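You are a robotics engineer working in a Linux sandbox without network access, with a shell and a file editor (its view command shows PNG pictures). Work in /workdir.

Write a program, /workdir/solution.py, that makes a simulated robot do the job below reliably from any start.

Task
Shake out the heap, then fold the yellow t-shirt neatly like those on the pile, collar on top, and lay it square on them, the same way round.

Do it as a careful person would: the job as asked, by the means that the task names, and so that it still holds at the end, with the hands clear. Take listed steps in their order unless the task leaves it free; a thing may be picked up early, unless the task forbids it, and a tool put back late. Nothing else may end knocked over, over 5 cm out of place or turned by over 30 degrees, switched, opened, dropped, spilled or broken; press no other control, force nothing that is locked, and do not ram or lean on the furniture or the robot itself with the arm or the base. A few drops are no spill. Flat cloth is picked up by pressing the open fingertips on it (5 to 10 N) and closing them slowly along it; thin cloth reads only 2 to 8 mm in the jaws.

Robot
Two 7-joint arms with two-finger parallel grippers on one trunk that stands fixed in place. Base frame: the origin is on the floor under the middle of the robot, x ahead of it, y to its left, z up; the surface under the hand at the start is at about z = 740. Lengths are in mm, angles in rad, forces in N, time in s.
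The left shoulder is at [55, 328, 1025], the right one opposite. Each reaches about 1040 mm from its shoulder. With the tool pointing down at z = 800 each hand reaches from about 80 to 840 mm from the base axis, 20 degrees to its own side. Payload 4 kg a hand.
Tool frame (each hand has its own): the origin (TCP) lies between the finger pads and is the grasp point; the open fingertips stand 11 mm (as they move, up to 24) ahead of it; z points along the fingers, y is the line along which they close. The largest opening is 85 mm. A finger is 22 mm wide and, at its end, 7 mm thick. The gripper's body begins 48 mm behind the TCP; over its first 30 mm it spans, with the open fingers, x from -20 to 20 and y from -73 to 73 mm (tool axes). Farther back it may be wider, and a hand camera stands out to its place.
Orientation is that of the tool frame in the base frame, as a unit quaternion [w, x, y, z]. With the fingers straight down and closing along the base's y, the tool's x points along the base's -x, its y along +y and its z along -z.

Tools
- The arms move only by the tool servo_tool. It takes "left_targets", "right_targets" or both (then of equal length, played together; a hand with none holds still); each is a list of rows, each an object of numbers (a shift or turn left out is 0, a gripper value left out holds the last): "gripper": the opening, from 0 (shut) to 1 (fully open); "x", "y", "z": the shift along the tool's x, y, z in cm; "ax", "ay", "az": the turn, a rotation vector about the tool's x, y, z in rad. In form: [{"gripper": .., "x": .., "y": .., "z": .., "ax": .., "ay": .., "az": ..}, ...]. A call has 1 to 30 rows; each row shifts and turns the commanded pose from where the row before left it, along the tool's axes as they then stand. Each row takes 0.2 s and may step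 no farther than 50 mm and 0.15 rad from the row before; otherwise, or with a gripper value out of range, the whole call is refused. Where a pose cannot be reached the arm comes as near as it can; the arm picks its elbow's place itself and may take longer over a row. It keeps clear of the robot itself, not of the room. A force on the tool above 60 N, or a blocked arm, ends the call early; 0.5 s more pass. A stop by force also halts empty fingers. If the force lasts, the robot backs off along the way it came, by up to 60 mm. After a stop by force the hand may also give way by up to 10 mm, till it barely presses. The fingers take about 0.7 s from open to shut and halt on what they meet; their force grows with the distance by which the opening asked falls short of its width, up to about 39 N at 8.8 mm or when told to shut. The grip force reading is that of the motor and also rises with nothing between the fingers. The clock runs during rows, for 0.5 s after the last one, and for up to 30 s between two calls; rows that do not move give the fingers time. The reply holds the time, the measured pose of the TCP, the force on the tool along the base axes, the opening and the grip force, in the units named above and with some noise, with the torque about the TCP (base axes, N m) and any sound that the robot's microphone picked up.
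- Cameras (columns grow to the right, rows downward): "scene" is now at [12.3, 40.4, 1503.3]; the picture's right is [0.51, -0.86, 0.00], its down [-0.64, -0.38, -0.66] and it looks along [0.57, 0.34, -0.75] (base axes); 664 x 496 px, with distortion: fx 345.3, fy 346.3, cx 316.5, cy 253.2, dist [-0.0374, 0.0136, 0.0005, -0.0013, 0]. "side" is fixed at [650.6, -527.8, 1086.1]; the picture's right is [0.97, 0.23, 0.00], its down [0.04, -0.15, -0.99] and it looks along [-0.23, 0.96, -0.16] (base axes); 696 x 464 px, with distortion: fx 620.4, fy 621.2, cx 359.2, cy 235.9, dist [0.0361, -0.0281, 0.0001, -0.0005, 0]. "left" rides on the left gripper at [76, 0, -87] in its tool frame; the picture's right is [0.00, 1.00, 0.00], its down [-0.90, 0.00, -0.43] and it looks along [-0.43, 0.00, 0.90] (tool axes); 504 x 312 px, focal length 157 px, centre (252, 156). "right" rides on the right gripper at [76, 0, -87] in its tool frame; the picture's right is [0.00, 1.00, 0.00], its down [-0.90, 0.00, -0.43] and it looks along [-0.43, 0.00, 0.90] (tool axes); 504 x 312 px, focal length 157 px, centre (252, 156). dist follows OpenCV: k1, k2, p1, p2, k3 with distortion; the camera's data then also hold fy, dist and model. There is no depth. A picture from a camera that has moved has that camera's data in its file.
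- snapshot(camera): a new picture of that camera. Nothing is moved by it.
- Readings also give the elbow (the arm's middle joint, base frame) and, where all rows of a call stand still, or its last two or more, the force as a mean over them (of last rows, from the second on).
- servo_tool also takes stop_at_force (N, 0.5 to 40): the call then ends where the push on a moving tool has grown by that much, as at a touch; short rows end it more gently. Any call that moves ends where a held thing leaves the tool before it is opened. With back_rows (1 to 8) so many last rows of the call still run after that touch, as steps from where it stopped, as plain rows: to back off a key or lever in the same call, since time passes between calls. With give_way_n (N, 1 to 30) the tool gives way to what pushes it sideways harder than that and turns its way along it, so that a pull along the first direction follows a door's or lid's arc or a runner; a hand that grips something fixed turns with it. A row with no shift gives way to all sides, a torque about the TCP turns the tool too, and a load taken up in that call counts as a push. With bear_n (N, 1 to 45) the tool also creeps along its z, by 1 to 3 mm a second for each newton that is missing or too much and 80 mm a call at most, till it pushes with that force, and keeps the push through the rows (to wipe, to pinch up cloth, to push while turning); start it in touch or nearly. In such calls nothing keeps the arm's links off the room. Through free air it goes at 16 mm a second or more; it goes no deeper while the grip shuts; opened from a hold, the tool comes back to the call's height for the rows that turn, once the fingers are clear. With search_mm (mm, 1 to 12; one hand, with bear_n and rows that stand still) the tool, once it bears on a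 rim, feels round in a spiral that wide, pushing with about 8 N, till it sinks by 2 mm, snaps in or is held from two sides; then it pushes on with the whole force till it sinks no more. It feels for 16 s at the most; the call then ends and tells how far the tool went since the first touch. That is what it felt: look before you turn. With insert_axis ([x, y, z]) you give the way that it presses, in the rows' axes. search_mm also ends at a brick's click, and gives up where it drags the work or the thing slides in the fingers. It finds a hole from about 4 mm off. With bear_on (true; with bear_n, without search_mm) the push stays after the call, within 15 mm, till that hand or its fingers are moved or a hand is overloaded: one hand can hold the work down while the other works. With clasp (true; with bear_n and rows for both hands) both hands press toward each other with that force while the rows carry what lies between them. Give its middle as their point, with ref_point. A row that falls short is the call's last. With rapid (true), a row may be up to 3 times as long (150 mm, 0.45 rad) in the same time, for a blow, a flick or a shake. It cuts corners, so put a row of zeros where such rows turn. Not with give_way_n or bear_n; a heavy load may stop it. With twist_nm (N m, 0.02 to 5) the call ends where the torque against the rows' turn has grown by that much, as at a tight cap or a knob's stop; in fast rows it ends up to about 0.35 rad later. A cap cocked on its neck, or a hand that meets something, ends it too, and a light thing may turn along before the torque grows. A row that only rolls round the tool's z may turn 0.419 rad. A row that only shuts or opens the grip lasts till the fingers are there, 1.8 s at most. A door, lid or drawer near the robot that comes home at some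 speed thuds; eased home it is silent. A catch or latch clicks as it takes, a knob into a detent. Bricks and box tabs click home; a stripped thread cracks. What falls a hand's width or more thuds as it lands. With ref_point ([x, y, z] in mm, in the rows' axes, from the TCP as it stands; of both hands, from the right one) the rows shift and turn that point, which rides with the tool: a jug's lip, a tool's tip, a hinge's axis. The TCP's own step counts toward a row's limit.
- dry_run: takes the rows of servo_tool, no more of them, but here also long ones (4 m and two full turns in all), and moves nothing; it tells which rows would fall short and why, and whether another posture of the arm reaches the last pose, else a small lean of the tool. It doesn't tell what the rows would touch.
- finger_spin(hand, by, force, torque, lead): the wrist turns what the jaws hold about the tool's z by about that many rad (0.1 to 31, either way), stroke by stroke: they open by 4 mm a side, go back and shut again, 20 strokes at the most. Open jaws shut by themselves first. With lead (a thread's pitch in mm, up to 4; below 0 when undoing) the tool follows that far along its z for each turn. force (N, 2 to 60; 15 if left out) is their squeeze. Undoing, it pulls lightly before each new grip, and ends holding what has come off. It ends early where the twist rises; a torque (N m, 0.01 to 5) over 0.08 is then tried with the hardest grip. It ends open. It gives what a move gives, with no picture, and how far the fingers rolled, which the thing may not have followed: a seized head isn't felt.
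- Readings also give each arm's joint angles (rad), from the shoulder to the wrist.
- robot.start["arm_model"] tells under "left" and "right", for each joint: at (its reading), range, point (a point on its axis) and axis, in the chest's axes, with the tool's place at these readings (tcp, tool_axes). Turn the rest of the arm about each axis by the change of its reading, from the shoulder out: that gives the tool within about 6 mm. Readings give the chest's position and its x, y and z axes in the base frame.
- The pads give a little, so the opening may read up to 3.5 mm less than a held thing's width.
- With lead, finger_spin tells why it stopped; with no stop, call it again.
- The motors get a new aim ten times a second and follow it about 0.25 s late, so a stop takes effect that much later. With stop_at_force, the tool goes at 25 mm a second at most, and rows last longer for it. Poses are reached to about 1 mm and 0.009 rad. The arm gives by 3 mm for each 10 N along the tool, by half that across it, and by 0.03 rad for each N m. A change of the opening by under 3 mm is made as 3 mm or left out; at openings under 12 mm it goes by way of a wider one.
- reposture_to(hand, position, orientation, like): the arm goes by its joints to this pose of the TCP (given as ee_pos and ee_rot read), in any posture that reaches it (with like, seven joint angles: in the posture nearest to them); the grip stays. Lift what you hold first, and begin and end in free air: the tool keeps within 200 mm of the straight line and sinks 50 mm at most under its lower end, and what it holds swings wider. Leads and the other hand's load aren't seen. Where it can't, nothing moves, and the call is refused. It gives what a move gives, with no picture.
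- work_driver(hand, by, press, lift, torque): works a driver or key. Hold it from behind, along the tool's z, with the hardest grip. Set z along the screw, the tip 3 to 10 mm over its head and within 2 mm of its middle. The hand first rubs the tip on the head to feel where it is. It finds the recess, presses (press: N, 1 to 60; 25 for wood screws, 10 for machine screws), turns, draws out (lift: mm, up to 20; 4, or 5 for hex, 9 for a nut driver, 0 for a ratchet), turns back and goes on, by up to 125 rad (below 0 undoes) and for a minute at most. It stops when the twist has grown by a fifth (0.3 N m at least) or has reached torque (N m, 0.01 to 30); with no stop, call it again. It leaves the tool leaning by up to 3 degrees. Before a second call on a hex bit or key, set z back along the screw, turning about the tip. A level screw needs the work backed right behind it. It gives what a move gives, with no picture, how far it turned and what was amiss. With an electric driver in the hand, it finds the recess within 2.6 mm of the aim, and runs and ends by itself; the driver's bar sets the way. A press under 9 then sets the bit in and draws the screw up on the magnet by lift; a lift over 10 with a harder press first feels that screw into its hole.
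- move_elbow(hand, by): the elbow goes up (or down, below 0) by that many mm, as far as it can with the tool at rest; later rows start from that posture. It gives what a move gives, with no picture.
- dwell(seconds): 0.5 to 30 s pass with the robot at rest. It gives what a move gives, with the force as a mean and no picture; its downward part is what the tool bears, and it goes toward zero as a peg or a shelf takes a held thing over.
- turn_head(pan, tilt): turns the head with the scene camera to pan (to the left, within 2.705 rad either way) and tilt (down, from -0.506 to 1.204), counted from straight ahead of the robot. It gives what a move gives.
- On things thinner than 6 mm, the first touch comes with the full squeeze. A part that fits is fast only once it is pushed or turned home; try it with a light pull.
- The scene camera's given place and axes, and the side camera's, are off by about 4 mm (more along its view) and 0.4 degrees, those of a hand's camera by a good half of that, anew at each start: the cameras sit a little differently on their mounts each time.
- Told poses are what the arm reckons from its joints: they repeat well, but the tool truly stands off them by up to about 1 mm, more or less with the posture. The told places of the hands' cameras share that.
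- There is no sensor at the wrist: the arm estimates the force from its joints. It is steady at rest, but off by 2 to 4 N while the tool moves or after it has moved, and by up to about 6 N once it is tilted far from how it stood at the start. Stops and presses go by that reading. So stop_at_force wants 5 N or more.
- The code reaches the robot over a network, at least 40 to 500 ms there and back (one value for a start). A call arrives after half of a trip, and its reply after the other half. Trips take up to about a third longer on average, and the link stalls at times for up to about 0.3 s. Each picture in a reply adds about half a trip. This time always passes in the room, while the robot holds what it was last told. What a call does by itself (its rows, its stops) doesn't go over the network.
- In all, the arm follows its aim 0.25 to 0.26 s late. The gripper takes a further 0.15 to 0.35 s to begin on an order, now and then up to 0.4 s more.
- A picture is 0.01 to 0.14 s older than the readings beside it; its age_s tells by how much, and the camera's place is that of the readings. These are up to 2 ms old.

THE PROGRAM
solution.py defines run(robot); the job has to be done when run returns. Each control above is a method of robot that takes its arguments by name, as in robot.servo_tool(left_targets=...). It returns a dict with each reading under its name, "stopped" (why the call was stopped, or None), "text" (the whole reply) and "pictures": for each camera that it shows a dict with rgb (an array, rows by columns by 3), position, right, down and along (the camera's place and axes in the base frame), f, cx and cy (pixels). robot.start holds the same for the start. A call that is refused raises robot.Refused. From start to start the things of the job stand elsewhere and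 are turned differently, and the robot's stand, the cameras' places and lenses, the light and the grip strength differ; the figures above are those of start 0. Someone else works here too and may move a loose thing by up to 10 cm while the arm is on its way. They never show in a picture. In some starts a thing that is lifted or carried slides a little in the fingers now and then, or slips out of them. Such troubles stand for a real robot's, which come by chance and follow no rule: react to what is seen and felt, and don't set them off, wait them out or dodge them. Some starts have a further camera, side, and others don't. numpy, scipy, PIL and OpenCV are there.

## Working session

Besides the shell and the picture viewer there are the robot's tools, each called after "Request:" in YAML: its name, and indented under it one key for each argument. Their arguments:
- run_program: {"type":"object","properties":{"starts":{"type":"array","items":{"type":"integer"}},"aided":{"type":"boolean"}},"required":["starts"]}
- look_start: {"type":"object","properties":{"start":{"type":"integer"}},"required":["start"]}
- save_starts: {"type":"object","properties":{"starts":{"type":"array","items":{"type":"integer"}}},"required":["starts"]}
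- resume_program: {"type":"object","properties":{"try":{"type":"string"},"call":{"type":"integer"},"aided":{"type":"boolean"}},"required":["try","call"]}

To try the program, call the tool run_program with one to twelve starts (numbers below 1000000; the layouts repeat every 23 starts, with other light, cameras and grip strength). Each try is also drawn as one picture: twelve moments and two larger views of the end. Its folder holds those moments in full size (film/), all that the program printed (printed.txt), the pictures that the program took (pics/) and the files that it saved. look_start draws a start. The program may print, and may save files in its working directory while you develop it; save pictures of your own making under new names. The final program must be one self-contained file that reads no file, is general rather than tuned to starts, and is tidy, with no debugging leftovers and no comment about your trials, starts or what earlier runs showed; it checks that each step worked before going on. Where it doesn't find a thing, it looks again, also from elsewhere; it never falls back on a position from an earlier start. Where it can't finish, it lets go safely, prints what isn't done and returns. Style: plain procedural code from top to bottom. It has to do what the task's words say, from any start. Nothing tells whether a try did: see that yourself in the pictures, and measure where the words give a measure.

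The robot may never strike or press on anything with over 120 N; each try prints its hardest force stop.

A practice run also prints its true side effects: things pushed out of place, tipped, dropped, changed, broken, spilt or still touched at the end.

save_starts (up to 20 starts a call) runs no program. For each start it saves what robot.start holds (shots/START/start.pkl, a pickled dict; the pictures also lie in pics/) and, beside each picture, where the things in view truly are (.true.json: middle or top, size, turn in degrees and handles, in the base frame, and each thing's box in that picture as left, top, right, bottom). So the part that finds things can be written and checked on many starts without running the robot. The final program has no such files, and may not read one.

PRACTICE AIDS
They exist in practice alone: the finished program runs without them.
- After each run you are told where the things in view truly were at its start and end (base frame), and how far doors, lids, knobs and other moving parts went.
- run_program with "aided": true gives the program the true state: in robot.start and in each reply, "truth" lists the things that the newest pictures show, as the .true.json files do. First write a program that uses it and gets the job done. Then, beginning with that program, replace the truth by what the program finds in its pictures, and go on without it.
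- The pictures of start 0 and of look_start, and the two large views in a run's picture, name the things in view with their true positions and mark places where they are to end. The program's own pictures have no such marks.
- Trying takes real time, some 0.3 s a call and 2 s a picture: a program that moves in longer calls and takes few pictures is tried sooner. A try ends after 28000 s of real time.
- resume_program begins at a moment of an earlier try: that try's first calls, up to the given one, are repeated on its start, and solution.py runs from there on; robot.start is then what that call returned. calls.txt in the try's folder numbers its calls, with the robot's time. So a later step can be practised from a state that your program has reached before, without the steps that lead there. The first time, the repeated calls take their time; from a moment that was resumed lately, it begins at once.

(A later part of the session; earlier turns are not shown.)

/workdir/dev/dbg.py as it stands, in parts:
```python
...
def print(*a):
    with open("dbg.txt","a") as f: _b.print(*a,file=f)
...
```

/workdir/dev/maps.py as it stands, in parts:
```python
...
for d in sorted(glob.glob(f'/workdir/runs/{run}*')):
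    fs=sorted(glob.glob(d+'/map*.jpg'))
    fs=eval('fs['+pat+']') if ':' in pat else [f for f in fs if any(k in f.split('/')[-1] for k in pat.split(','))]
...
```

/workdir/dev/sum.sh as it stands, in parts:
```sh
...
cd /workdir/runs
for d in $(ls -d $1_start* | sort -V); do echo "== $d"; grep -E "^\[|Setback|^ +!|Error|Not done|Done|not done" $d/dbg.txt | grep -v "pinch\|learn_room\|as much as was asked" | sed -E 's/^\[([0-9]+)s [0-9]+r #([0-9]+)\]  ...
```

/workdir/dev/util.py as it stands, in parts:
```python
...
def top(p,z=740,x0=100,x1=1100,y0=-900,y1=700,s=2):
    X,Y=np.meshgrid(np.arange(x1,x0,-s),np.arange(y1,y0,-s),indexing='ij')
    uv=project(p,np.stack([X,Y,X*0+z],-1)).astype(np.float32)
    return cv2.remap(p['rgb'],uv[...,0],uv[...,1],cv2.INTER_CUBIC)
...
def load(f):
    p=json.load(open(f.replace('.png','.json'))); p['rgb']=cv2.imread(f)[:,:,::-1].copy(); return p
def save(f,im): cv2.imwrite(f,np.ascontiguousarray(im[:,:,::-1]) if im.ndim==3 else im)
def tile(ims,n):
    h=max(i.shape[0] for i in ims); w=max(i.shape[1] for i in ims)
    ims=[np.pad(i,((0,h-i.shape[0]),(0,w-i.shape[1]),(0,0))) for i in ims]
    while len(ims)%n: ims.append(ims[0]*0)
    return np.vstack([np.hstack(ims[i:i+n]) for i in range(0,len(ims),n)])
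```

View /workdir/dev/o2.png

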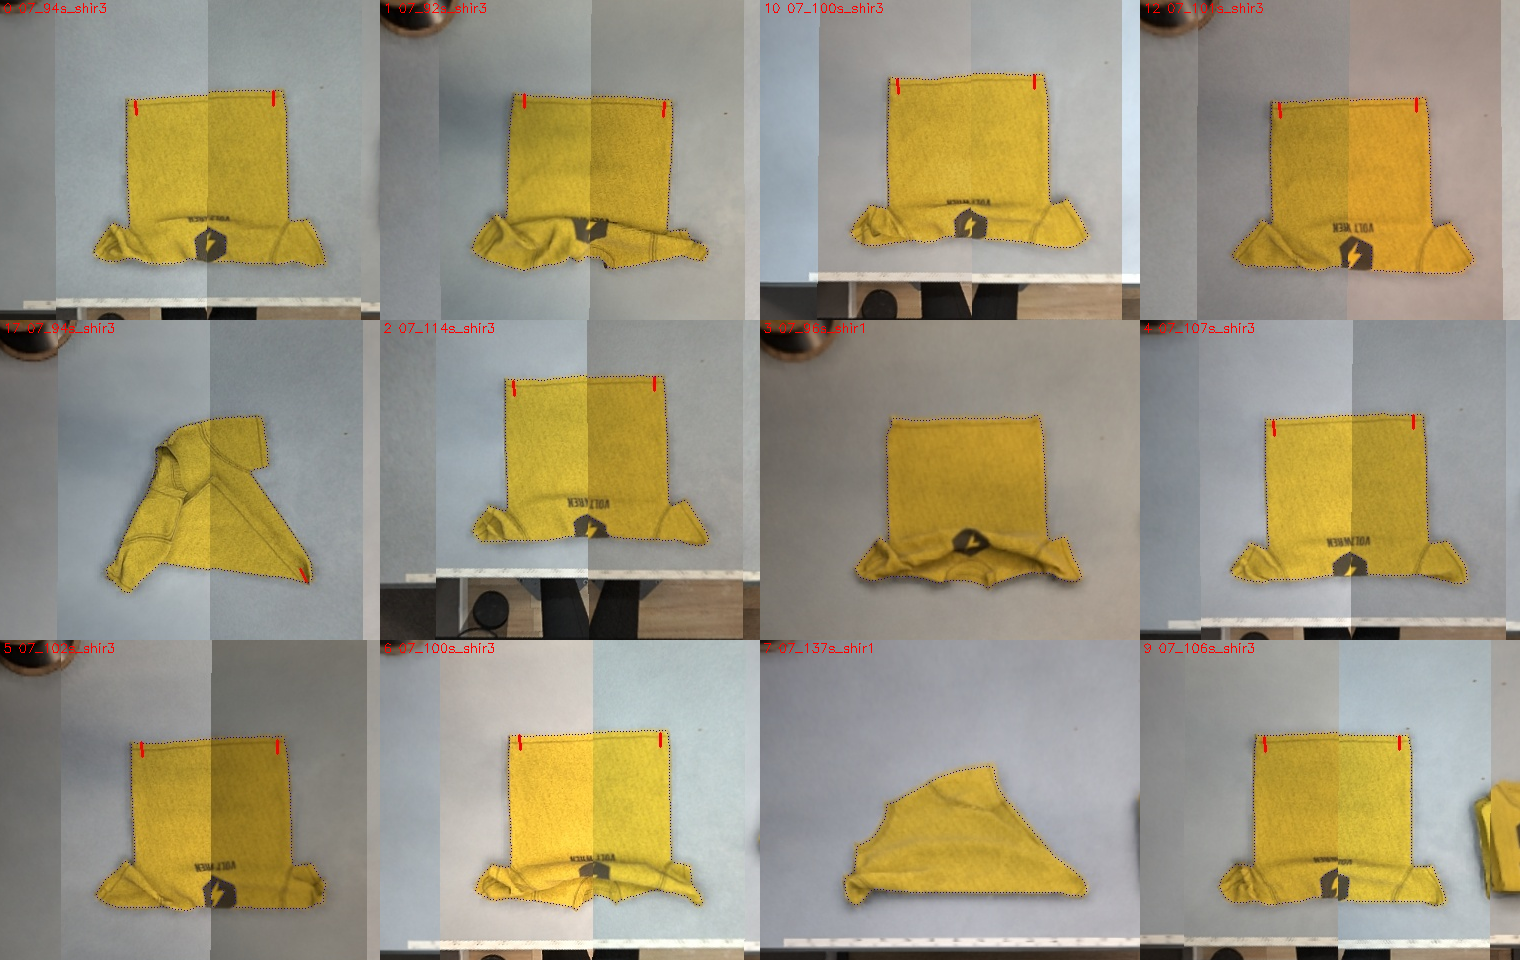

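View /workdir/dev/o.png

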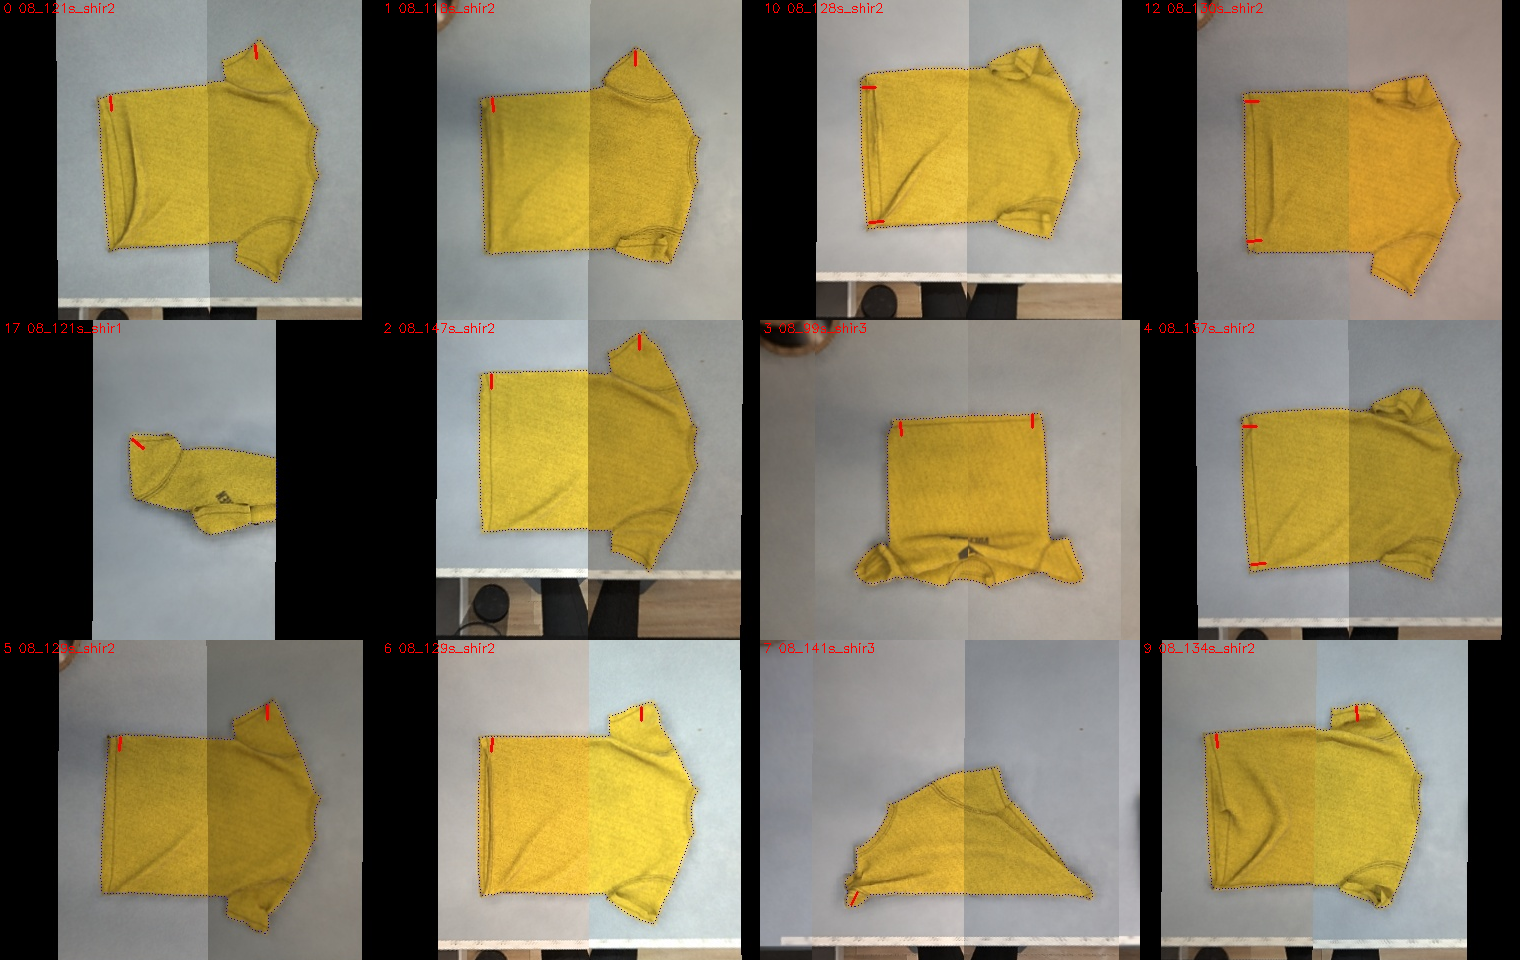

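```bash
cd /workdir/dev; cat > stage.py <<'E'
from util import *
import glob,sys,re
# stage.py RUN name:offset[,name:offset] ncols [x0 x1 y0 y1] [zoom]: maps made just before step `name` (+offset)
run,n=sys.argv[1],int(sys.argv[3])
x0,x1,y0,y1=map(int,sys.argv[4:8]) if len(sys.argv)>7 else (220,860,-340,420)
zoom=float(sys.argv[8]) if len(sys.argv)>8 else 1
ims=[]
for r in run.split(','):
  for d in sorted(glob.glob(f'/workdir/runs/{r}'+('*' if len(r)==3 else '')),key=lambda d:int(d.split('start')[-1])):
    fs=sorted(glob.glob(d+'/map*.jpg')); ts=[int(f.split('/')[-1].split('_')[1][:-1]) for f in fs]
    txt=open(d+'/dbg.txt').read()
    for spec in sys.argv[2].split(','):
        name,off=spec.split(':')
        for m in re.finditer(r'^\[(\d+)s .*?\] '+name+' ',txt,re.M):
            i=max(k for k,t in enumerate(ts) if t<=int(m[1]))+int(off)
            if i>=len(fs): continue
            im=cv2.imread(fs[i])[:,:,::-1]
            im=im[(1100-x1)//2:(1100-x0)//2,(700-y1)//2:(700-y0)//2].copy()
            im=cv2.resize(im,None,fx=zoom,fy=zoom,interpolation=cv2.INTER_CUBIC if zoom>1 else cv2.INTER_AREA)
            cv2.putText(im,d.split('start')[-1]+' '+fs[i].split('/')[-1][3:-10],(3,12),0,0.42,(255,0,0)); ims.append(im)
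save('/workdir/dev/o.png',tile(ims,n))
E
python3 stage.py 013 fold_side:1,fold_in_half:1 6 290 740 -260 260; grep -h -A4 "fold_in_half" ../runs/013*/dbg.txt | grep box_of;  grep -h -A7 "fold_in_half" ../runs/013*/dbg.txt | grep -B2 box_of | grep -v "shirt_in\|fold_in\|^--\|length:4"
```

```text
     box_of -> {middle:[543.    5.6], along:<-83.9>, length:432.19, width:163.39, fill:0.95}
     box_of -> {middle:[524.   3.], along:<-86.7>, length:432.02, width:173.82, fill:0.97}
     box_of -> {middle:[525.4   3.5], along:<-86.5>, length:432.25, width:176.69, fill:0.95}
     box_of -> {middle:[610.1   7.8], along:<-88.5>, length:431.38, width:182.10, fill:0.94}
     box_of -> {middle:[527.4   3.2], along:<-87.5>, length:427.95, width:179.31, fill:0.96}
     box_of -> {middle:[506.6   1.8], along:<-93.3>, length:424.46, width:170.58, fill:0.96}
     box_of -> {middle:[506.2   9.8], along:<-89.2>, length:430.67, width:177.07, fill:0.95}
     box_of -> {middle:[534.9  75.5], along:<-87.8>, length:426.13, width:183.66, fill:0.96}
      truth {'own_corners': [[554, -226, 752], [594, -211, 746], [499, -102, 753], [613, -92, 767]], 'neck': [542, -200, 742], 'top_z': 781, 'lies_open': 0.25}
     box_of -> {middle:[ 557.5 -115.6], along:<-80.7>, length:217.42, width:173.23, fill:0.95}
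      truth {'own_corners': [[516, -216, 753], [558, -208, 749], [521, -91, 750], [554, -136, 754]], 'neck': [535, -205, 742], 'top_z': 777, 'lies_open': 0.26}
     box_of -> {middle:[ 532.3 -111.7], along:<-83.7>, length:217.56, width:181.14, fill:0.96}
      truth {'own_corners': [[518, -229, 744], [569, -206, 759], [474, -116, 751], [588, -109, 758]], 'neck': [535, -203, 742], 'top_z': 779, 'lies_open': 0.25}
     box_of -> {middle:[ 537.2 -115.3], along:<-83.9>, length:218.07, width:180.21, fill:0.93}
      truth {'own_corners': [[600, -232, 742], [634, -223, 742], [593, -100, 746], [673, -105, 764]], 'neck': [609, -200, 742], 'top_z': 778, 'lies_open': 0.27}
     box_of -> {middle:[ 612. -124.], along:<-90.0>, length:226.00, width:182.00, fill:0.94}
      truth {'own_corners': [[516, -222, 747], [566, -219, 752], [482, -110, 751], [544, -140, 754]], 'neck': [539, -205, 742], 'top_z': 778, 'lies_open': 0.27}
     box_of -> {middle:[ 532.9 -115.8], along:<-87.1>, length:215.66, width:184.29, fill:0.94}
      truth {'own_corners': [[478, -219, 750], [513, -215, 745], [451, -103, 748], [545, -108, 755]], 'neck': [503, -205, 742], 'top_z': 780, 'lies_open': 0.25}
     box_of -> {middle:[ 500.7 -113.3], along:<-93.8>, length:213.74, width:173.69, fill:0.94}
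      truth {'own_corners': [[504, -222, 748], [539, -215, 744], [464, -110, 752], [555, -126, 764]], 'neck': [506, -201, 742], 'top_z': 777, 'lies_open': 0.27}
     box_of -> {middle:[ 510.1 -113.1], along:<-88.5>, length:218.01, width:186.97, fill:0.94}
      truth {'own_corners': [[507, -126, 763], [568, -131, 747], [519, -38, 751], [562, -47, 760]], 'neck': [541, -139, 743], 'top_z': 784, 'lies_open': 0.26}
     box_of -> {middle:[536.  -30.2], along:<-89.2>, length:206.03, width:187.72, fill:0.94}
```

View /workdir/dev/o.png

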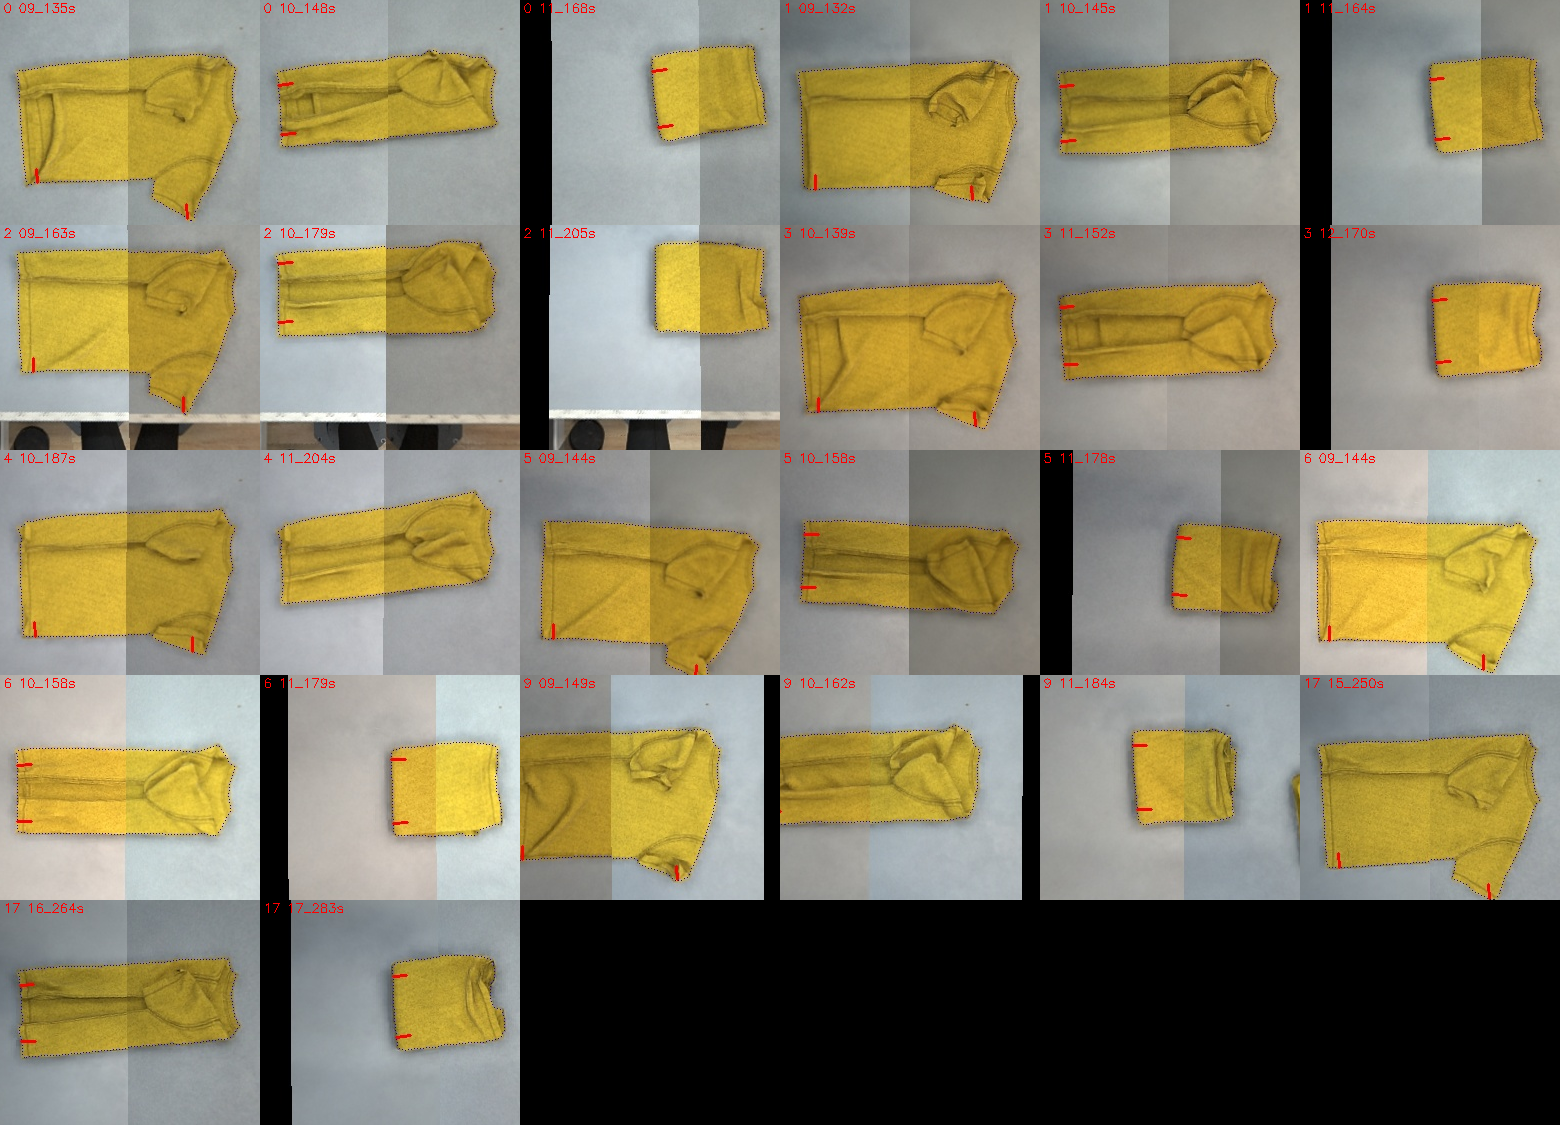

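```bash
cd /workdir/dev; cat > arms.py <<'E'
import pickle,sys,numpy as np
np.set_printoptions(precision=2,suppress=True,linewidth=220)
L=pickle.load(open(f'/workdir/runs/{sys.argv[1]}/log.pkl','rb'))
a,b=int(sys.argv[2]),int(sys.argv[3])
for i,(n,k,r) in enumerate(L):
    if a<=i+1<=b and n!='snapshot':
        print(i+1,n[:5],*[f"| {np.array(r[h+'_ee_pos']).astype(int)} e{np.array(r[h+'_elbow']).astype(int)} {np.array(r[h+'_joint angles'])}" for h in('left','right')])
E
python3 arms.py 013_start1 19 80; cat kin.py; python3 - <<'E'
import pickle
L=pickle.load(open('/workdir/runs/013_start9/log.pkl','rb'))
print([r['truth'] for n,k,r in L if n=='snapshot'][-1])
E
ls ../runs/013_start9/pics | tail -6
```

```text
21 servo | [ 617  361 1022] e[ 308  320 1365] [ 0.07  0.63  0.25  1.06 -0.15  1.47  1.72] | [ 379 -381 1082] e[  72 -336 1445] [-0.03  0.03  0.15  1.71 -0.01  1.4   1.75]
22 servo | [502 224 764] e[ 330  247 1337] [ 0.31  0.73  0.13  1.84 -0.16  0.57  1.62] | [ 379 -381 1082] e[  73 -336 1445] [-0.03  0.03  0.15  1.71 -0.01  1.4   1.74]
23 servo | [522 222 774] e[ 334  246 1333] [ 0.31  0.75  0.13  1.75 -0.14  0.66  1.6 ] | [ 379 -381 1082] e[  73 -336 1445] [-0.03  0.03  0.15  1.71 -0.01  1.4   1.74]
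24 servo | [ 497   87 1399] e[ 149  266 1431] [ 0.68  0.26  0.38  0.53 -0.2   1.78 -0.44] | [ 379 -381 1082] e[  73 -336 1445] [-0.03  0.03  0.15  1.71 -0.01  1.4   1.74]
25 servo | [ 497   88 1399] e[ 145  267 1431] [ 0.68  0.25  0.38  0.54 -0.2   1.77 -0.43] | [ 379 -381 1082] e[  71 -336 1445] [-0.03  0.03  0.15  1.71 -0.01  1.4   1.74]
26 servo | [508 291 789] e[ 319  269 1350] [ 0.25  0.68  0.25  1.84 -0.26  0.65  0.15] | [ 379 -381 1082] e[  72 -336 1445] [-0.03  0.03  0.15  1.71 -0.01  1.4   1.74]
27 servo | [508 291 789] e[ 319  267 1349] [ 0.26  0.68  0.25  1.84 -0.26  0.65  0.15] | [ 509  -84 1072] e[ 240 -243 1395] [ 0.47  0.5  -0.06  1.12  0.03  1.53  1.06]
29 servo | [508 291 789] e[ 319  268 1350] [ 0.26  0.68  0.25  1.84 -0.26  0.65  0.15] | [ 568 -151  763] e[ 348 -185 1296] [ 0.48  0.87  0.25  1.52 -0.27  0.79 -0.06]
30 servo | [508 291 789] e[ 319  268 1350] [ 0.26  0.68  0.25  1.84 -0.26  0.65  0.15] | [ 564 -127  774] e[ 339 -174 1298] [ 0.53  0.86  0.26  1.49 -0.27  0.83 -0.11]
31 servo | [ 502  218 1261] e[  89  329 1445] [ 0.24  0.06  0.25  1.23 -0.36  1.46  0.04] | [ 502 -220 1261] e[  87 -327 1444] [ 0.31  0.06  0.34  1.24 -0.38  1.46  0.05]
33 servo | [ 501  221 1260] e[  84  329 1445] [ 0.23  0.05  0.25  1.26 -0.38  1.45  0.07] | [ 500 -220 1260] e[  83 -329 1445] [ 0.31  0.05  0.33  1.26 -0.38  1.45  0.07]
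34 servo | [ 500  221 1260] e[  83  329 1444] [ 0.28  0.05  0.31  1.26 -0.38  1.45  0.07] | [ 500 -220 1260] e[  83 -328 1444] [ 0.34  0.05  0.36  1.26 -0.38  1.45  0.07]
35 servo | [349 220 786] e[ 279  331 1384] [ 0.02  0.55  0.01  2.37 -1.05  0.41  1.  ] | [ 349 -221  786] e[ 278 -322 1383] [ 0.06  0.55  0.07  2.37 -1.07  0.44  1.02]
36 servo | [350 255 912] e[ 142  325 1437] [ 0.11  0.2   0.26  2.22 -0.53  0.86  0.52] | [ 350 -257  912] e[ 143 -322 1437] [ 0.15  0.19  0.31  2.22 -0.54  0.86  0.54]
37 servo | [ 379  320 1084] e[  70  334 1444] [ 0.14  0.02  0.12  1.72 -0.01  1.41  1.56] | [ 380 -380 1083] e[  74 -335 1444] [ 0.06  0.03  0.24  1.71 -0.01  1.4   1.74]
38 servo | [ 379  319 1084] e[  70  334 1445] [0.14 0.02 0.12 1.71 0.   1.41 1.54] | [ 380 -379 1084] e[  72 -334 1445] [ 0.07  0.03  0.23  1.71 -0.    1.41  1.74]
40 servo | [ 493  180 1022] e[ 208  285 1416] [ 0.33  0.38  0.01  1.47 -0.    1.3   1.24] | [ 491 -191 1021] e[ 204 -276 1417] [ 0.39  0.37  0.12  1.48 -0.04  1.3   1.31]
43 servo | [667 131 764] e[ 408  214 1232] [ 0.34  1.06  0.05  1.04 -0.05  1.04  1.14] | [ 651 -147  763] e[ 394 -205 1246] [ 0.37  1.01  0.16  1.15 -0.16  0.99  1.11]
44 servo | [643 131 774] e[ 392  210 1254] [ 0.36  0.99  0.07  1.15 -0.07  1.01  1.15] | [ 627 -146  775] e[ 378 -206 1269] [ 0.39  0.95  0.15  1.26 -0.15  0.95  1.11]
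45 servo | [ 498  140 1302] e[ 112  299 1441] [0.61 0.14 0.06 0.99 0.25 1.57 0.86] | [ 498 -139 1302] e[ 110 -296 1441] [0.68 0.14 0.13 0.99 0.24 1.57 0.87]
46 servo | [ 498  140 1302] e[ 112  298 1441] [0.63 0.14 0.08 0.99 0.24 1.57 0.87] | [ 498 -139 1302] e[ 111 -294 1440] [0.71 0.15 0.17 0.99 0.23 1.57 0.88]
47 servo | [650 187 769] e[ 405  273 1257] [ 0.18  0.99 -0.12  1.2   0.12  0.96  2.63] | [368 185 769] e[ 232  -29 1263] [ 1.06  0.97  0.07  1.23 -0.07  0.95 -1.19]
48 servo | [650 241 854] e[ 374  309 1302] [ 0.08  0.85 -0.13  1.19  0.11  1.11  2.72] | [368 239 854] e[ 221  -20 1260] [ 1.1   0.98  0.08  0.91 -0.07  1.26 -1.24]
49 servo | [ 510  184 1023] e[ 218  264 1408] [ 0.43  0.41  0.18  1.41 -0.07  1.33  1.32] | [ 509 -185 1023] e[ 235 -320 1407] [ 0.09  0.43 -0.34  1.41  0.14  1.33  1.14]
52 servo | [660 194 763] e[ 403  233 1249] [ 0.29  1.01  0.15  1.16 -0.15  0.98  1.4 ] | [750 -91 766] e[ 446 -232 1160] [ 0.26  1.25 -0.26  0.63  0.26  1.18  1.19]
53 servo | [636 193 774] e[ 386  231 1270] [ 0.31  0.95  0.16  1.26 -0.17  0.95  1.41] | [726 -92 775] e[ 433 -237 1195] [ 0.26  1.16 -0.25  0.81  0.27  1.09  1.16]
54 servo | [546 190 775] e[ 282  133 1322] [ 0.74  0.78  0.4   2.25 -0.16 -0.41  1.15] | [ 482 -104  777] e[ 164  -21 1291] [ 1.27  0.87  0.78  2.32  0.35 -0.43  0.41]
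55 servo | [506 187 860] e[ 184  161 1389] [ 0.97  0.51  0.6   2.33 -0.23 -0.2   1.25] | [ 442 -106  862] e[  92 -102 1377] [ 1.46  0.57  0.9   2.38  0.37 -0.16  0.49]
56 servo | [ 547  184 1022] e[ 243  246 1394] [ 0.46  0.5   0.28  1.29 -0.13  1.37  1.39] | [ 546 -186 1022] e[ 248 -264 1395] [ 0.36  0.49  0.13  1.28 -0.05  1.37  1.33]
59 servo | [364 187 764] e[ 267  212 1371] [ 0.54  0.6   0.14  2.22 -0.23  0.34  1.32] | [ 345 -123  764] e[ 256 -187 1369] [ 0.65  0.61  0.04  2.17 -0.05  0.35  1.04]
60 servo | [388 189 775] e[ 270  223 1374] [ 0.49  0.59  0.13  2.15 -0.21  0.41  1.34] | [ 366 -123  774] e[ 261 -198 1370] [ 0.6   0.61  0.02  2.11 -0.04  0.42  1.07]
61 servo | [478 193 776] e[ 421  241 1218] [ 0.26  1.09  0.11  1.16 -0.24  1.54  1.44] | [ 530 -116  775] e[ 446 -209 1141] [ 0.32  1.29 -0.03  0.67 -0.15  1.81  1.3 ]
62 servo | [519 196 862] e[ 418  248 1231] [ 0.24  1.06  0.13  0.92 -0.24  1.81  1.41] | [ 567 -116  862] e[ 429 -227 1199] [ 0.29  1.15 -0.04  0.64 -0.15  1.83  1.28]
63 servo | [ 475  187 1022] e[ 188  276 1422] [ 0.44  0.34  0.15  1.53 -0.05  1.29  1.29] | [ 476 -184 1023] e[ 194 -288 1422] [ 0.35  0.34  0.02  1.52 -0.01  1.29  1.25]
66 servo | [570 214 765] e[ 373  189 1267] [ 0.44  0.95  0.46  1.4  -0.46  1.06  0.09] | [452 211 765] e[ 300  -47 1222] [ 0.88  1.09 -0.29  1.02  0.46  1.    1.96]
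67 servo | [571 190 776] e[ 364  174 1269] [ 0.49  0.94  0.47  1.36 -0.45  1.09  0.01] | [455 185 775] e[ 304  -66 1242] [ 0.84  1.03 -0.3   1.12  0.46  0.97  1.97]
68 servo | [ 581 -187  788] e[ 297    5 1150] [ 0.95  1.26  0.25  0.53  0.05  1.29 -0.91] | [ 477 -207  782] e[ 311 -613 1211] [-0.82  1.13 -1.04  2.04  0.68  0.37  2.69]
69 servo | [ 582 -223  873] e[ 277   12 1193] [ 0.98  1.16  0.25  0.52  0.06  1.28 -0.91] | [ 480 -248  867] e[ 246 -647 1229] [-1.01  1.08 -1.31  1.97  0.61  0.67  2.7 ]
70 servo | [ 617 -152  923] e[ 287   57 1252] [ 0.89  1.    0.23  0.7   0.07  1.22 -0.79] | [ 443 -321  917] e[ 158 -687 1224] [-1.27  1.09 -1.51  1.95  0.57  0.92  2.79]
71 servo | [ 530   81 1023] e[ 273  258 1379] [ 0.35  0.57 -0.26  1.18  0.14  1.41  0.99] | [ 530 -290 1023] e[ 250 -421 1389] [-0.41  0.54 -0.82  1.39  0.39  1.38  1.16]
74 servo | [453 -20 768] e[ 193   58 1317] [ 1.14  0.8   0.37  1.81  0.09  0.37 -1.09] | [581  -7 767] e[ 396 -191 1234] [ 0.41  1.05 -0.31  1.1   0.29  1.07 -0.6 ]
75 servo | [455 -45 777] e[ 187   52 1312] [ 1.16  0.81  0.37  1.72  0.08  0.47 -1.1 ] | [585 -35 775] e[ 398 -212 1245] [ 0.35  1.03 -0.32  1.13  0.28  1.08 -0.56]
76 servo | [ 469 -174 1008] e[ 173   65 1332] [ 1.19  0.75  0.35  0.95  0.07  1.28 -1.03] | [ 600 -185 1033] e[ 327 -310 1349] [ 0.1   0.7  -0.36  0.94  0.21  1.59 -0.31]
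77 servo | [ 469 -174 1036] e[ 255  112 1327] [ 0.86  0.77 -0.45  0.86  0.65  1.46 -1.29] | [ 601 -184 1063] e[ 329 -310 1347] [ 0.09  0.7  -0.42  0.83  0.25  1.69 -0.33]
import pickle,numpy as np
from scipy.spatial.transform import Rotation as Rot
from scipy.optimize import least_squares
S=pickle.load(open('/workdir/shots/0/start.pkl','rb'))
def fk(h,q):
    m=S['arm_model'][h]; R=np.eye(3); t=np.zeros(3); pts=[]
    for i in range(7):
        p=np.array(m['point'][i]); pts.append(R@p+t+S['chest position'])
        Ri=Rot.from_rotvec(np.array(m['axis'][i])*(q[i]-m['at'][i])).as_matrix()
        t=t+R@(p-Ri@p); R=R@Ri
    return R@np.array(m['tcp'])+t+S['chest position'],R@np.array(m['tool_axes']).T,np.array(pts)
def down(yaw,tilt=0,tdir=0):
    c,s=np.cos(yaw),np.sin(yaw)
    R=np.array([[c,s,0],[s,-c,0],[0,0,-1.]]).T
    return Rot.from_rotvec(tilt*np.array([np.sin(tdir),-np.cos(tdir),0])).as_matrix()@R
def ik(h,p,R,q0):
    rg=np.array(S['arm_model'][h]['range'])
    def f(q):
        a,b,_=fk(h,q); return np.r_[(a-p)/100,Rot.from_matrix(b@R.T).as_rotvec()*3,0.02*q[2]]
    r=least_squares(f,q0,bounds=(rg[:,0],rg[:,1])); return r.x,np.abs(r.fun[:6]).max()
if __name__=='__main__':
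    np.set_printoptions(precision=2,suppress=True)
    for h in ['left','right']:
        print(fk(h,[0,0.3,0,1.5,0,1.34,0]))
        print(fk(h,[0.3,0.3,0,1.5,0,1.34,0])[:2])
        print(fk(h,[0,0.3,0,1.5,0,1.34,0.3])[:2])
    for z in [750,900,1000,1100,1200,1300,1400]:
        print(z,[r for r in range(100,900,25) if ik('left',np.array([60+r,330,z]),down(0),[0,0.3,0,1.5,0,1.34,0])[1]<0.01])
[{'name': 'yellow t-shirt', 'centre': [442.0, -343.0, 796.0], 'corners': [[332.0, -275.0, 798.0], [367.0, -448.0, 788.0], [558.0, -407.0, 791.0], [520.0, -231.0, 795.0]], 'top_z': 819.0, 'own_corners': [[514.0, -284.0, 783.0], [534.0, -371.0, 800.0], [466.0, -321.0, 799.0], [480.0, -352.0, 792.0]], 'lies_open': 0.28, 'neck': [558.0, -318.0, 783.0]}, {'name': 'folded yellow t-shirt', 'centre': [444.0, -355.0, 771.0], 'size': [189.0, 229.0, 21.0], 'yaw': -80.0, 'tilt': 0, 'foot_top_z': [761.0, 782.0]}, {'name': 'folded yellow t-shirt', 'centre': [455.0, -344.0, 750.0], 'size': [189.0, 229.0, 21.0], 'yaw': -83.0, 'tilt': 0, 'foot_top_z': [738.0, 762.0]}]
094_right.json
094_right.png
105_right.json
105_right.png
109_right.json
109_right.png
```

```bash
cd /workdir/dev; python3 arms.py 013_start0 75 80; echo; python3 arms.py 013_start5 74 82; echo;  python3 arms.py 013_start6 74 82; echo; python3 arms.py 013_start9 74 82; python3 - <<'E'
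import pickle,glob,numpy as np
for d in sorted(glob.glob('/workdir/runs/013*')):
    L=pickle.load(open(d+'/log.pkl','rb'))
    print(d[-8:],[(i+1,int(r['left_elbow'][1])) for i,(n,k,r) in enumerate(L) if n!='snapshot' and r['left_elbow'][1]>360])
S=pickle.load(open('/workdir/shots/0/start.pkl','rb'))
print(S['arm_model']['left']['range'])
E
```

```text
75 servo | [480 -51 777] e[ 204   48 1301] [ 1.12  0.85  0.36  1.63  0.08  0.54 -1.13] | [603 -39 774] e[ 408 -218 1233] [ 0.33  1.05 -0.36  1.08  0.33  1.1  -0.51]
76 servo | [ 498 -157  985] e[ 191   69 1329] [ 1.12  0.76  0.32  1.01  0.08  1.2  -1.03] | [ 623 -165 1005] e[ 356 -299 1322] [ 0.12  0.79 -0.4   0.85  0.26  1.59 -0.33]
77 servo | [442   5 801] e[ 272  165 1349] [ 0.68  0.69 -0.29  1.89  0.96  0.59 -1.8 ] | [568  -4 803] e[ 398 -218 1246] [ 0.34  1.02 -0.5   1.11  0.43  1.16 -0.72]
78 servo | [407   8 912] e[ 215  226 1402] [ 0.62  0.47 -0.45  1.85  0.72  0.83 -1.59] | [603  -7 914] e[ 390 -216 1259] [ 0.35  0.98 -0.53  0.79  0.41  1.49 -0.62]
79 servo | [ 388  228 1035] e[ 144  468 1413] [-0.95  0.41 -1.64  1.85  0.47  1.22  0.29] | [ 444 -273 1035] e[ 177 -413 1420] [-0.56  0.36 -0.98  1.62  0.31  1.33  0.68]

74 servo | [443 -14 768] e[ 200   75 1330] [ 1.09  0.76  0.31  1.91  0.18  0.26 -0.99] | [565 -23 767] e[ 387 -197 1254] [ 0.4   1.   -0.27  1.21  0.25  1.   -0.76]
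75 servo | [440 -37 776] e[ 191   69 1328] [ 1.13  0.76  0.31  1.83  0.17  0.35 -1.01] | [562 -50 774] e[ 384 -218 1267] [ 0.35  0.96 -0.28  1.28  0.24  0.98 -0.72]
76 servo | [ 429 -188 1031] e[ 159   88 1355] [ 1.2   0.66  0.25  1.03  0.13  1.25 -0.94] | [ 552 -200 1033] e[ 280 -321 1383] [ 0.06  0.56 -0.33  1.18  0.15  1.48 -0.47]
77 servo | [ 510 -463  994] e[ 214  -14 1212] [1.16 1.11 0.02 0.52 0.47 0.74 0.58] | [ 478 -583  997] e[  89 -406 1438] [-1.14  0.2  -0.37  2.19 -1.36  0.37  0.22]
78 servo | [ 332 -420  806] e[  30  -51 1200] [ 1.66  1.13  0.53  1.24  0.61  0.26 -0.16] | [ 302 -546  807] e[  21 -619 1328] [-1.68  0.77 -0.29  2.38 -1.27  0.62  1.07]
79 servo | [ 312 -414  806] e[  32  -45 1213] [ 1.66  1.1   0.43  1.27  0.87  0.3  -0.38] | [ 262 -538  812] e[   6 -607 1337] [-1.74  0.74 -0.2   2.38 -1.07  0.7   1.  ]
80 servo | [ 326 -382  905] e[  70    8 1297] [ 1.56  0.86  0.27  1.38  0.96  0.41 -0.29] | [ 248 -569  906] e[  27 -513 1401] [-1.71  0.46 -0.1   2.23 -0.82  1.02  0.63]
81 servo | [ 378  293 1077] e[  65  334 1445] [ 0.28  0.01  0.18  1.75 -0.01  1.36  1.49] | [ 373 -389 1075] e[ 348 -100 1229] [-2.49 -1.05 -0.81  1.75 -0.84  2.05 -3.06]

74 servo | [436 -16 768] e[ 184   63 1326] [ 1.15  0.77  0.36  1.89  0.11  0.3  -1.04] | [570 -10 768] e[ 392 -193 1244] [ 0.41  1.03 -0.3   1.15  0.27  1.04 -0.68]
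75 servo | [436 -41 777] e[ 177   56 1323] [ 1.19  0.78  0.37  1.81  0.09  0.39 -1.05] | [572 -39 775] e[ 390 -213 1257] [ 0.36  0.99 -0.3   1.21  0.26  1.02 -0.65]
76 servo | [ 440 -190 1032] e[ 158   67 1338] [ 1.23  0.72  0.35  0.93  0.07  1.33 -1.02] | [ 577 -189 1034] e[ 304 -315 1367] [ 0.08  0.63 -0.35  1.05  0.18  1.54 -0.37]
77 servo | [ 610 -422  994] e[ 298   33 1203] [ 0.91  1.14 -0.19  0.48  0.29  0.65  1.1 ] | [ 553 -543  996] e[ 135 -394 1434] [-0.65  0.24 -0.25  2.13 -0.67 -0.02 -0.87]
78 servo | [ 446 -345  808] e[ 149  -17 1244] [ 1.33  1.02  0.38  1.5   0.23 -0.19  0.64] | [ 398 -473  813] e[ 203 -439 1405] [-0.62  0.44 -0.17  2.37 -0.64  0.05 -0.84]
79 servo | [ 404 -326  888] e[ 113   27 1312] [ 1.42  0.81  0.4   1.62  0.23 -0.08  0.65] | [ 357 -455  896] e[ 121 -356 1439] [-0.32  0.15  0.21  2.29 -0.29  0.54 -1.18]
80 servo | [ 382  290 1075] e[  64  333 1445] [ 0.42  0.    0.33  1.76 -0.02  1.34  1.51] | [ 379 -383 1070] e[ 345 -100 1232] [ 0.72  1.04  2.33  1.77 -0.8   2.05 -3.06]
81 servo | [ 382  290 1085] e[  64  334 1445] [ 0.42  0.    0.33  1.73 -0.02  1.37  1.5 ] | [ 378 -385 1076] e[ 344 -103 1237] [ 0.72  1.03  2.33  1.76 -0.79  2.06 -3.06]

74 servo | [462  55 768] e[ 222  103 1340] [ 0.96  0.72  0.32  2.01  0.12  0.18 -0.87] | [600  64 767] e[ 393 -128 1183] [ 0.56  1.19 -0.19  0.75  0.15  1.26 -0.67]
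75 servo | [462  31 777] e[ 208   91 1338] [ 1.03  0.73  0.35  1.95  0.09  0.26 -0.9 ] | [599  37 774] e[ 393 -147 1206] [ 0.51  1.13 -0.19  0.86  0.15  1.21 -0.64]
76 servo | [ 464 -109 1020] e[ 154  115 1374] [ 1.19  0.59  0.38  1.22  0.08  1.16 -0.96] | [ 600 -112 1034] e[ 335 -256 1333] [ 0.28  0.75 -0.24  0.81  0.14  1.64 -0.4 ]
77 servo | [ 526 -264  998] e[ 149   51 1326] [ 1.28  0.77  0.28  1.24  0.69  0.64 -0.03] | [ 543 -399 1000] e[ 107 -403 1437] [-0.92  0.22 -0.59  2.17 -1.25  0.31  0.12]
78 servo | [ 343 -291  808] e[  42  -26 1247] [ 1.64  1.01  0.32  1.48  1.08  0.6  -0.84] | [ 368 -434  808] e[ 109 -622 1323] [-1.38  0.79 -0.44  2.38 -1.21  0.51  0.99]
79 servo | [ 299 -297  892] e[  51   12 1301] [ 1.62  0.85  0.14  1.44  1.05  0.83 -0.7 ] | [ 324 -443  894] e[  83 -516 1401] [-1.41  0.47 -0.28  2.33 -0.84  0.88  0.63]
80 servo | [ 380  319 1083] e[  70  332 1444] [ 0.39  0.02  0.38  1.72 -0.01  1.41  1.56] | [ 379 -381 1084] e[  71 -356 1445] [-0.94  0.08 -0.83  1.68  0.05  1.41  1.68]
81 servo | [ 380  319 1083] e[  70  332 1444] [ 0.39  0.02  0.38  1.72 -0.01  1.4   1.56] | [ 446 -394 1053] e[ 140 -419 1428] [-0.77  0.3  -0.81  1.58  0.23  1.36  1.5 ]
3_start0 [(79, 468)]
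3_start1 []
_start10 [(84, 368)]
_start12 []
_start17 [(79, 387), (92, 363)]
3_start2 [(75, 363), (76, 371), (81, 371), (82, 371), (83, 371), (84, 371), (85, 371), (86, 372), (95, 419), (96, 418), (98, 418), (99, 418), (100, 417), (102, 419), (103, 420)]
3_start3 []
3_start4 []
3_start5 []
3_start6 []
3_start7 [(66, 388), (88, 371)]
3_start9 []
[[-3.05433, 3.05433], [-2.19911, 2.19911], [-3.05433, 3.05433], [0.03491, 2.53073], [-3.05433, 3.05433], [-2.04204, 2.04204], [-3.05433, 3.05433]]
```

```bash
cd /workdir/dev; python3 - <<'E'
from util import *
import glob
ims=[]
for s in (5,6,9):
    im=cv2.imread(f'/workdir/runs/013_start{s}/film.png')[:,:,::-1]
    ims.append(im[600:,640:])
p=load('/workdir/runs/013_start9/pics/109_right.png'); ims.append(cv2.resize(p['rgb'][:170,110:390],(640,400),interpolation=cv2.INTER_CUBIC))
p=load('/workdir/runs/013_start9/pics/105_right.png'); ims.append(top(p,800,444-160,444+160,-355-256,-355+256,0.8))
fs=sorted(glob.glob('/workdir/runs/013_start9/film/*')); print(fs)
save('o.png',tile(ims,2))
E
```

```text
['/workdir/runs/013_start9/film/00_0s.png', '/workdir/runs/013_start9/film/01_27s.png', '/workdir/runs/013_start9/film/02_32s.png', '/workdir/runs/013_start9/film/03_47s.png', '/workdir/runs/013_start9/film/04_68s.png', '/workdir/runs/013_start9/film/05_84s.png', '/workdir/runs/013_start9/film/06_96s.png', '/workdir/runs/013_start9/film/07_110s.png', '/workdir/runs/013_start9/film/08_138s.png', '/workdir/runs/013_start9/film/09_168s.png', '/workdir/runs/013_start9/film/10_189s.png', '/workdir/runs/013_start9/film/11_221s.png']
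```

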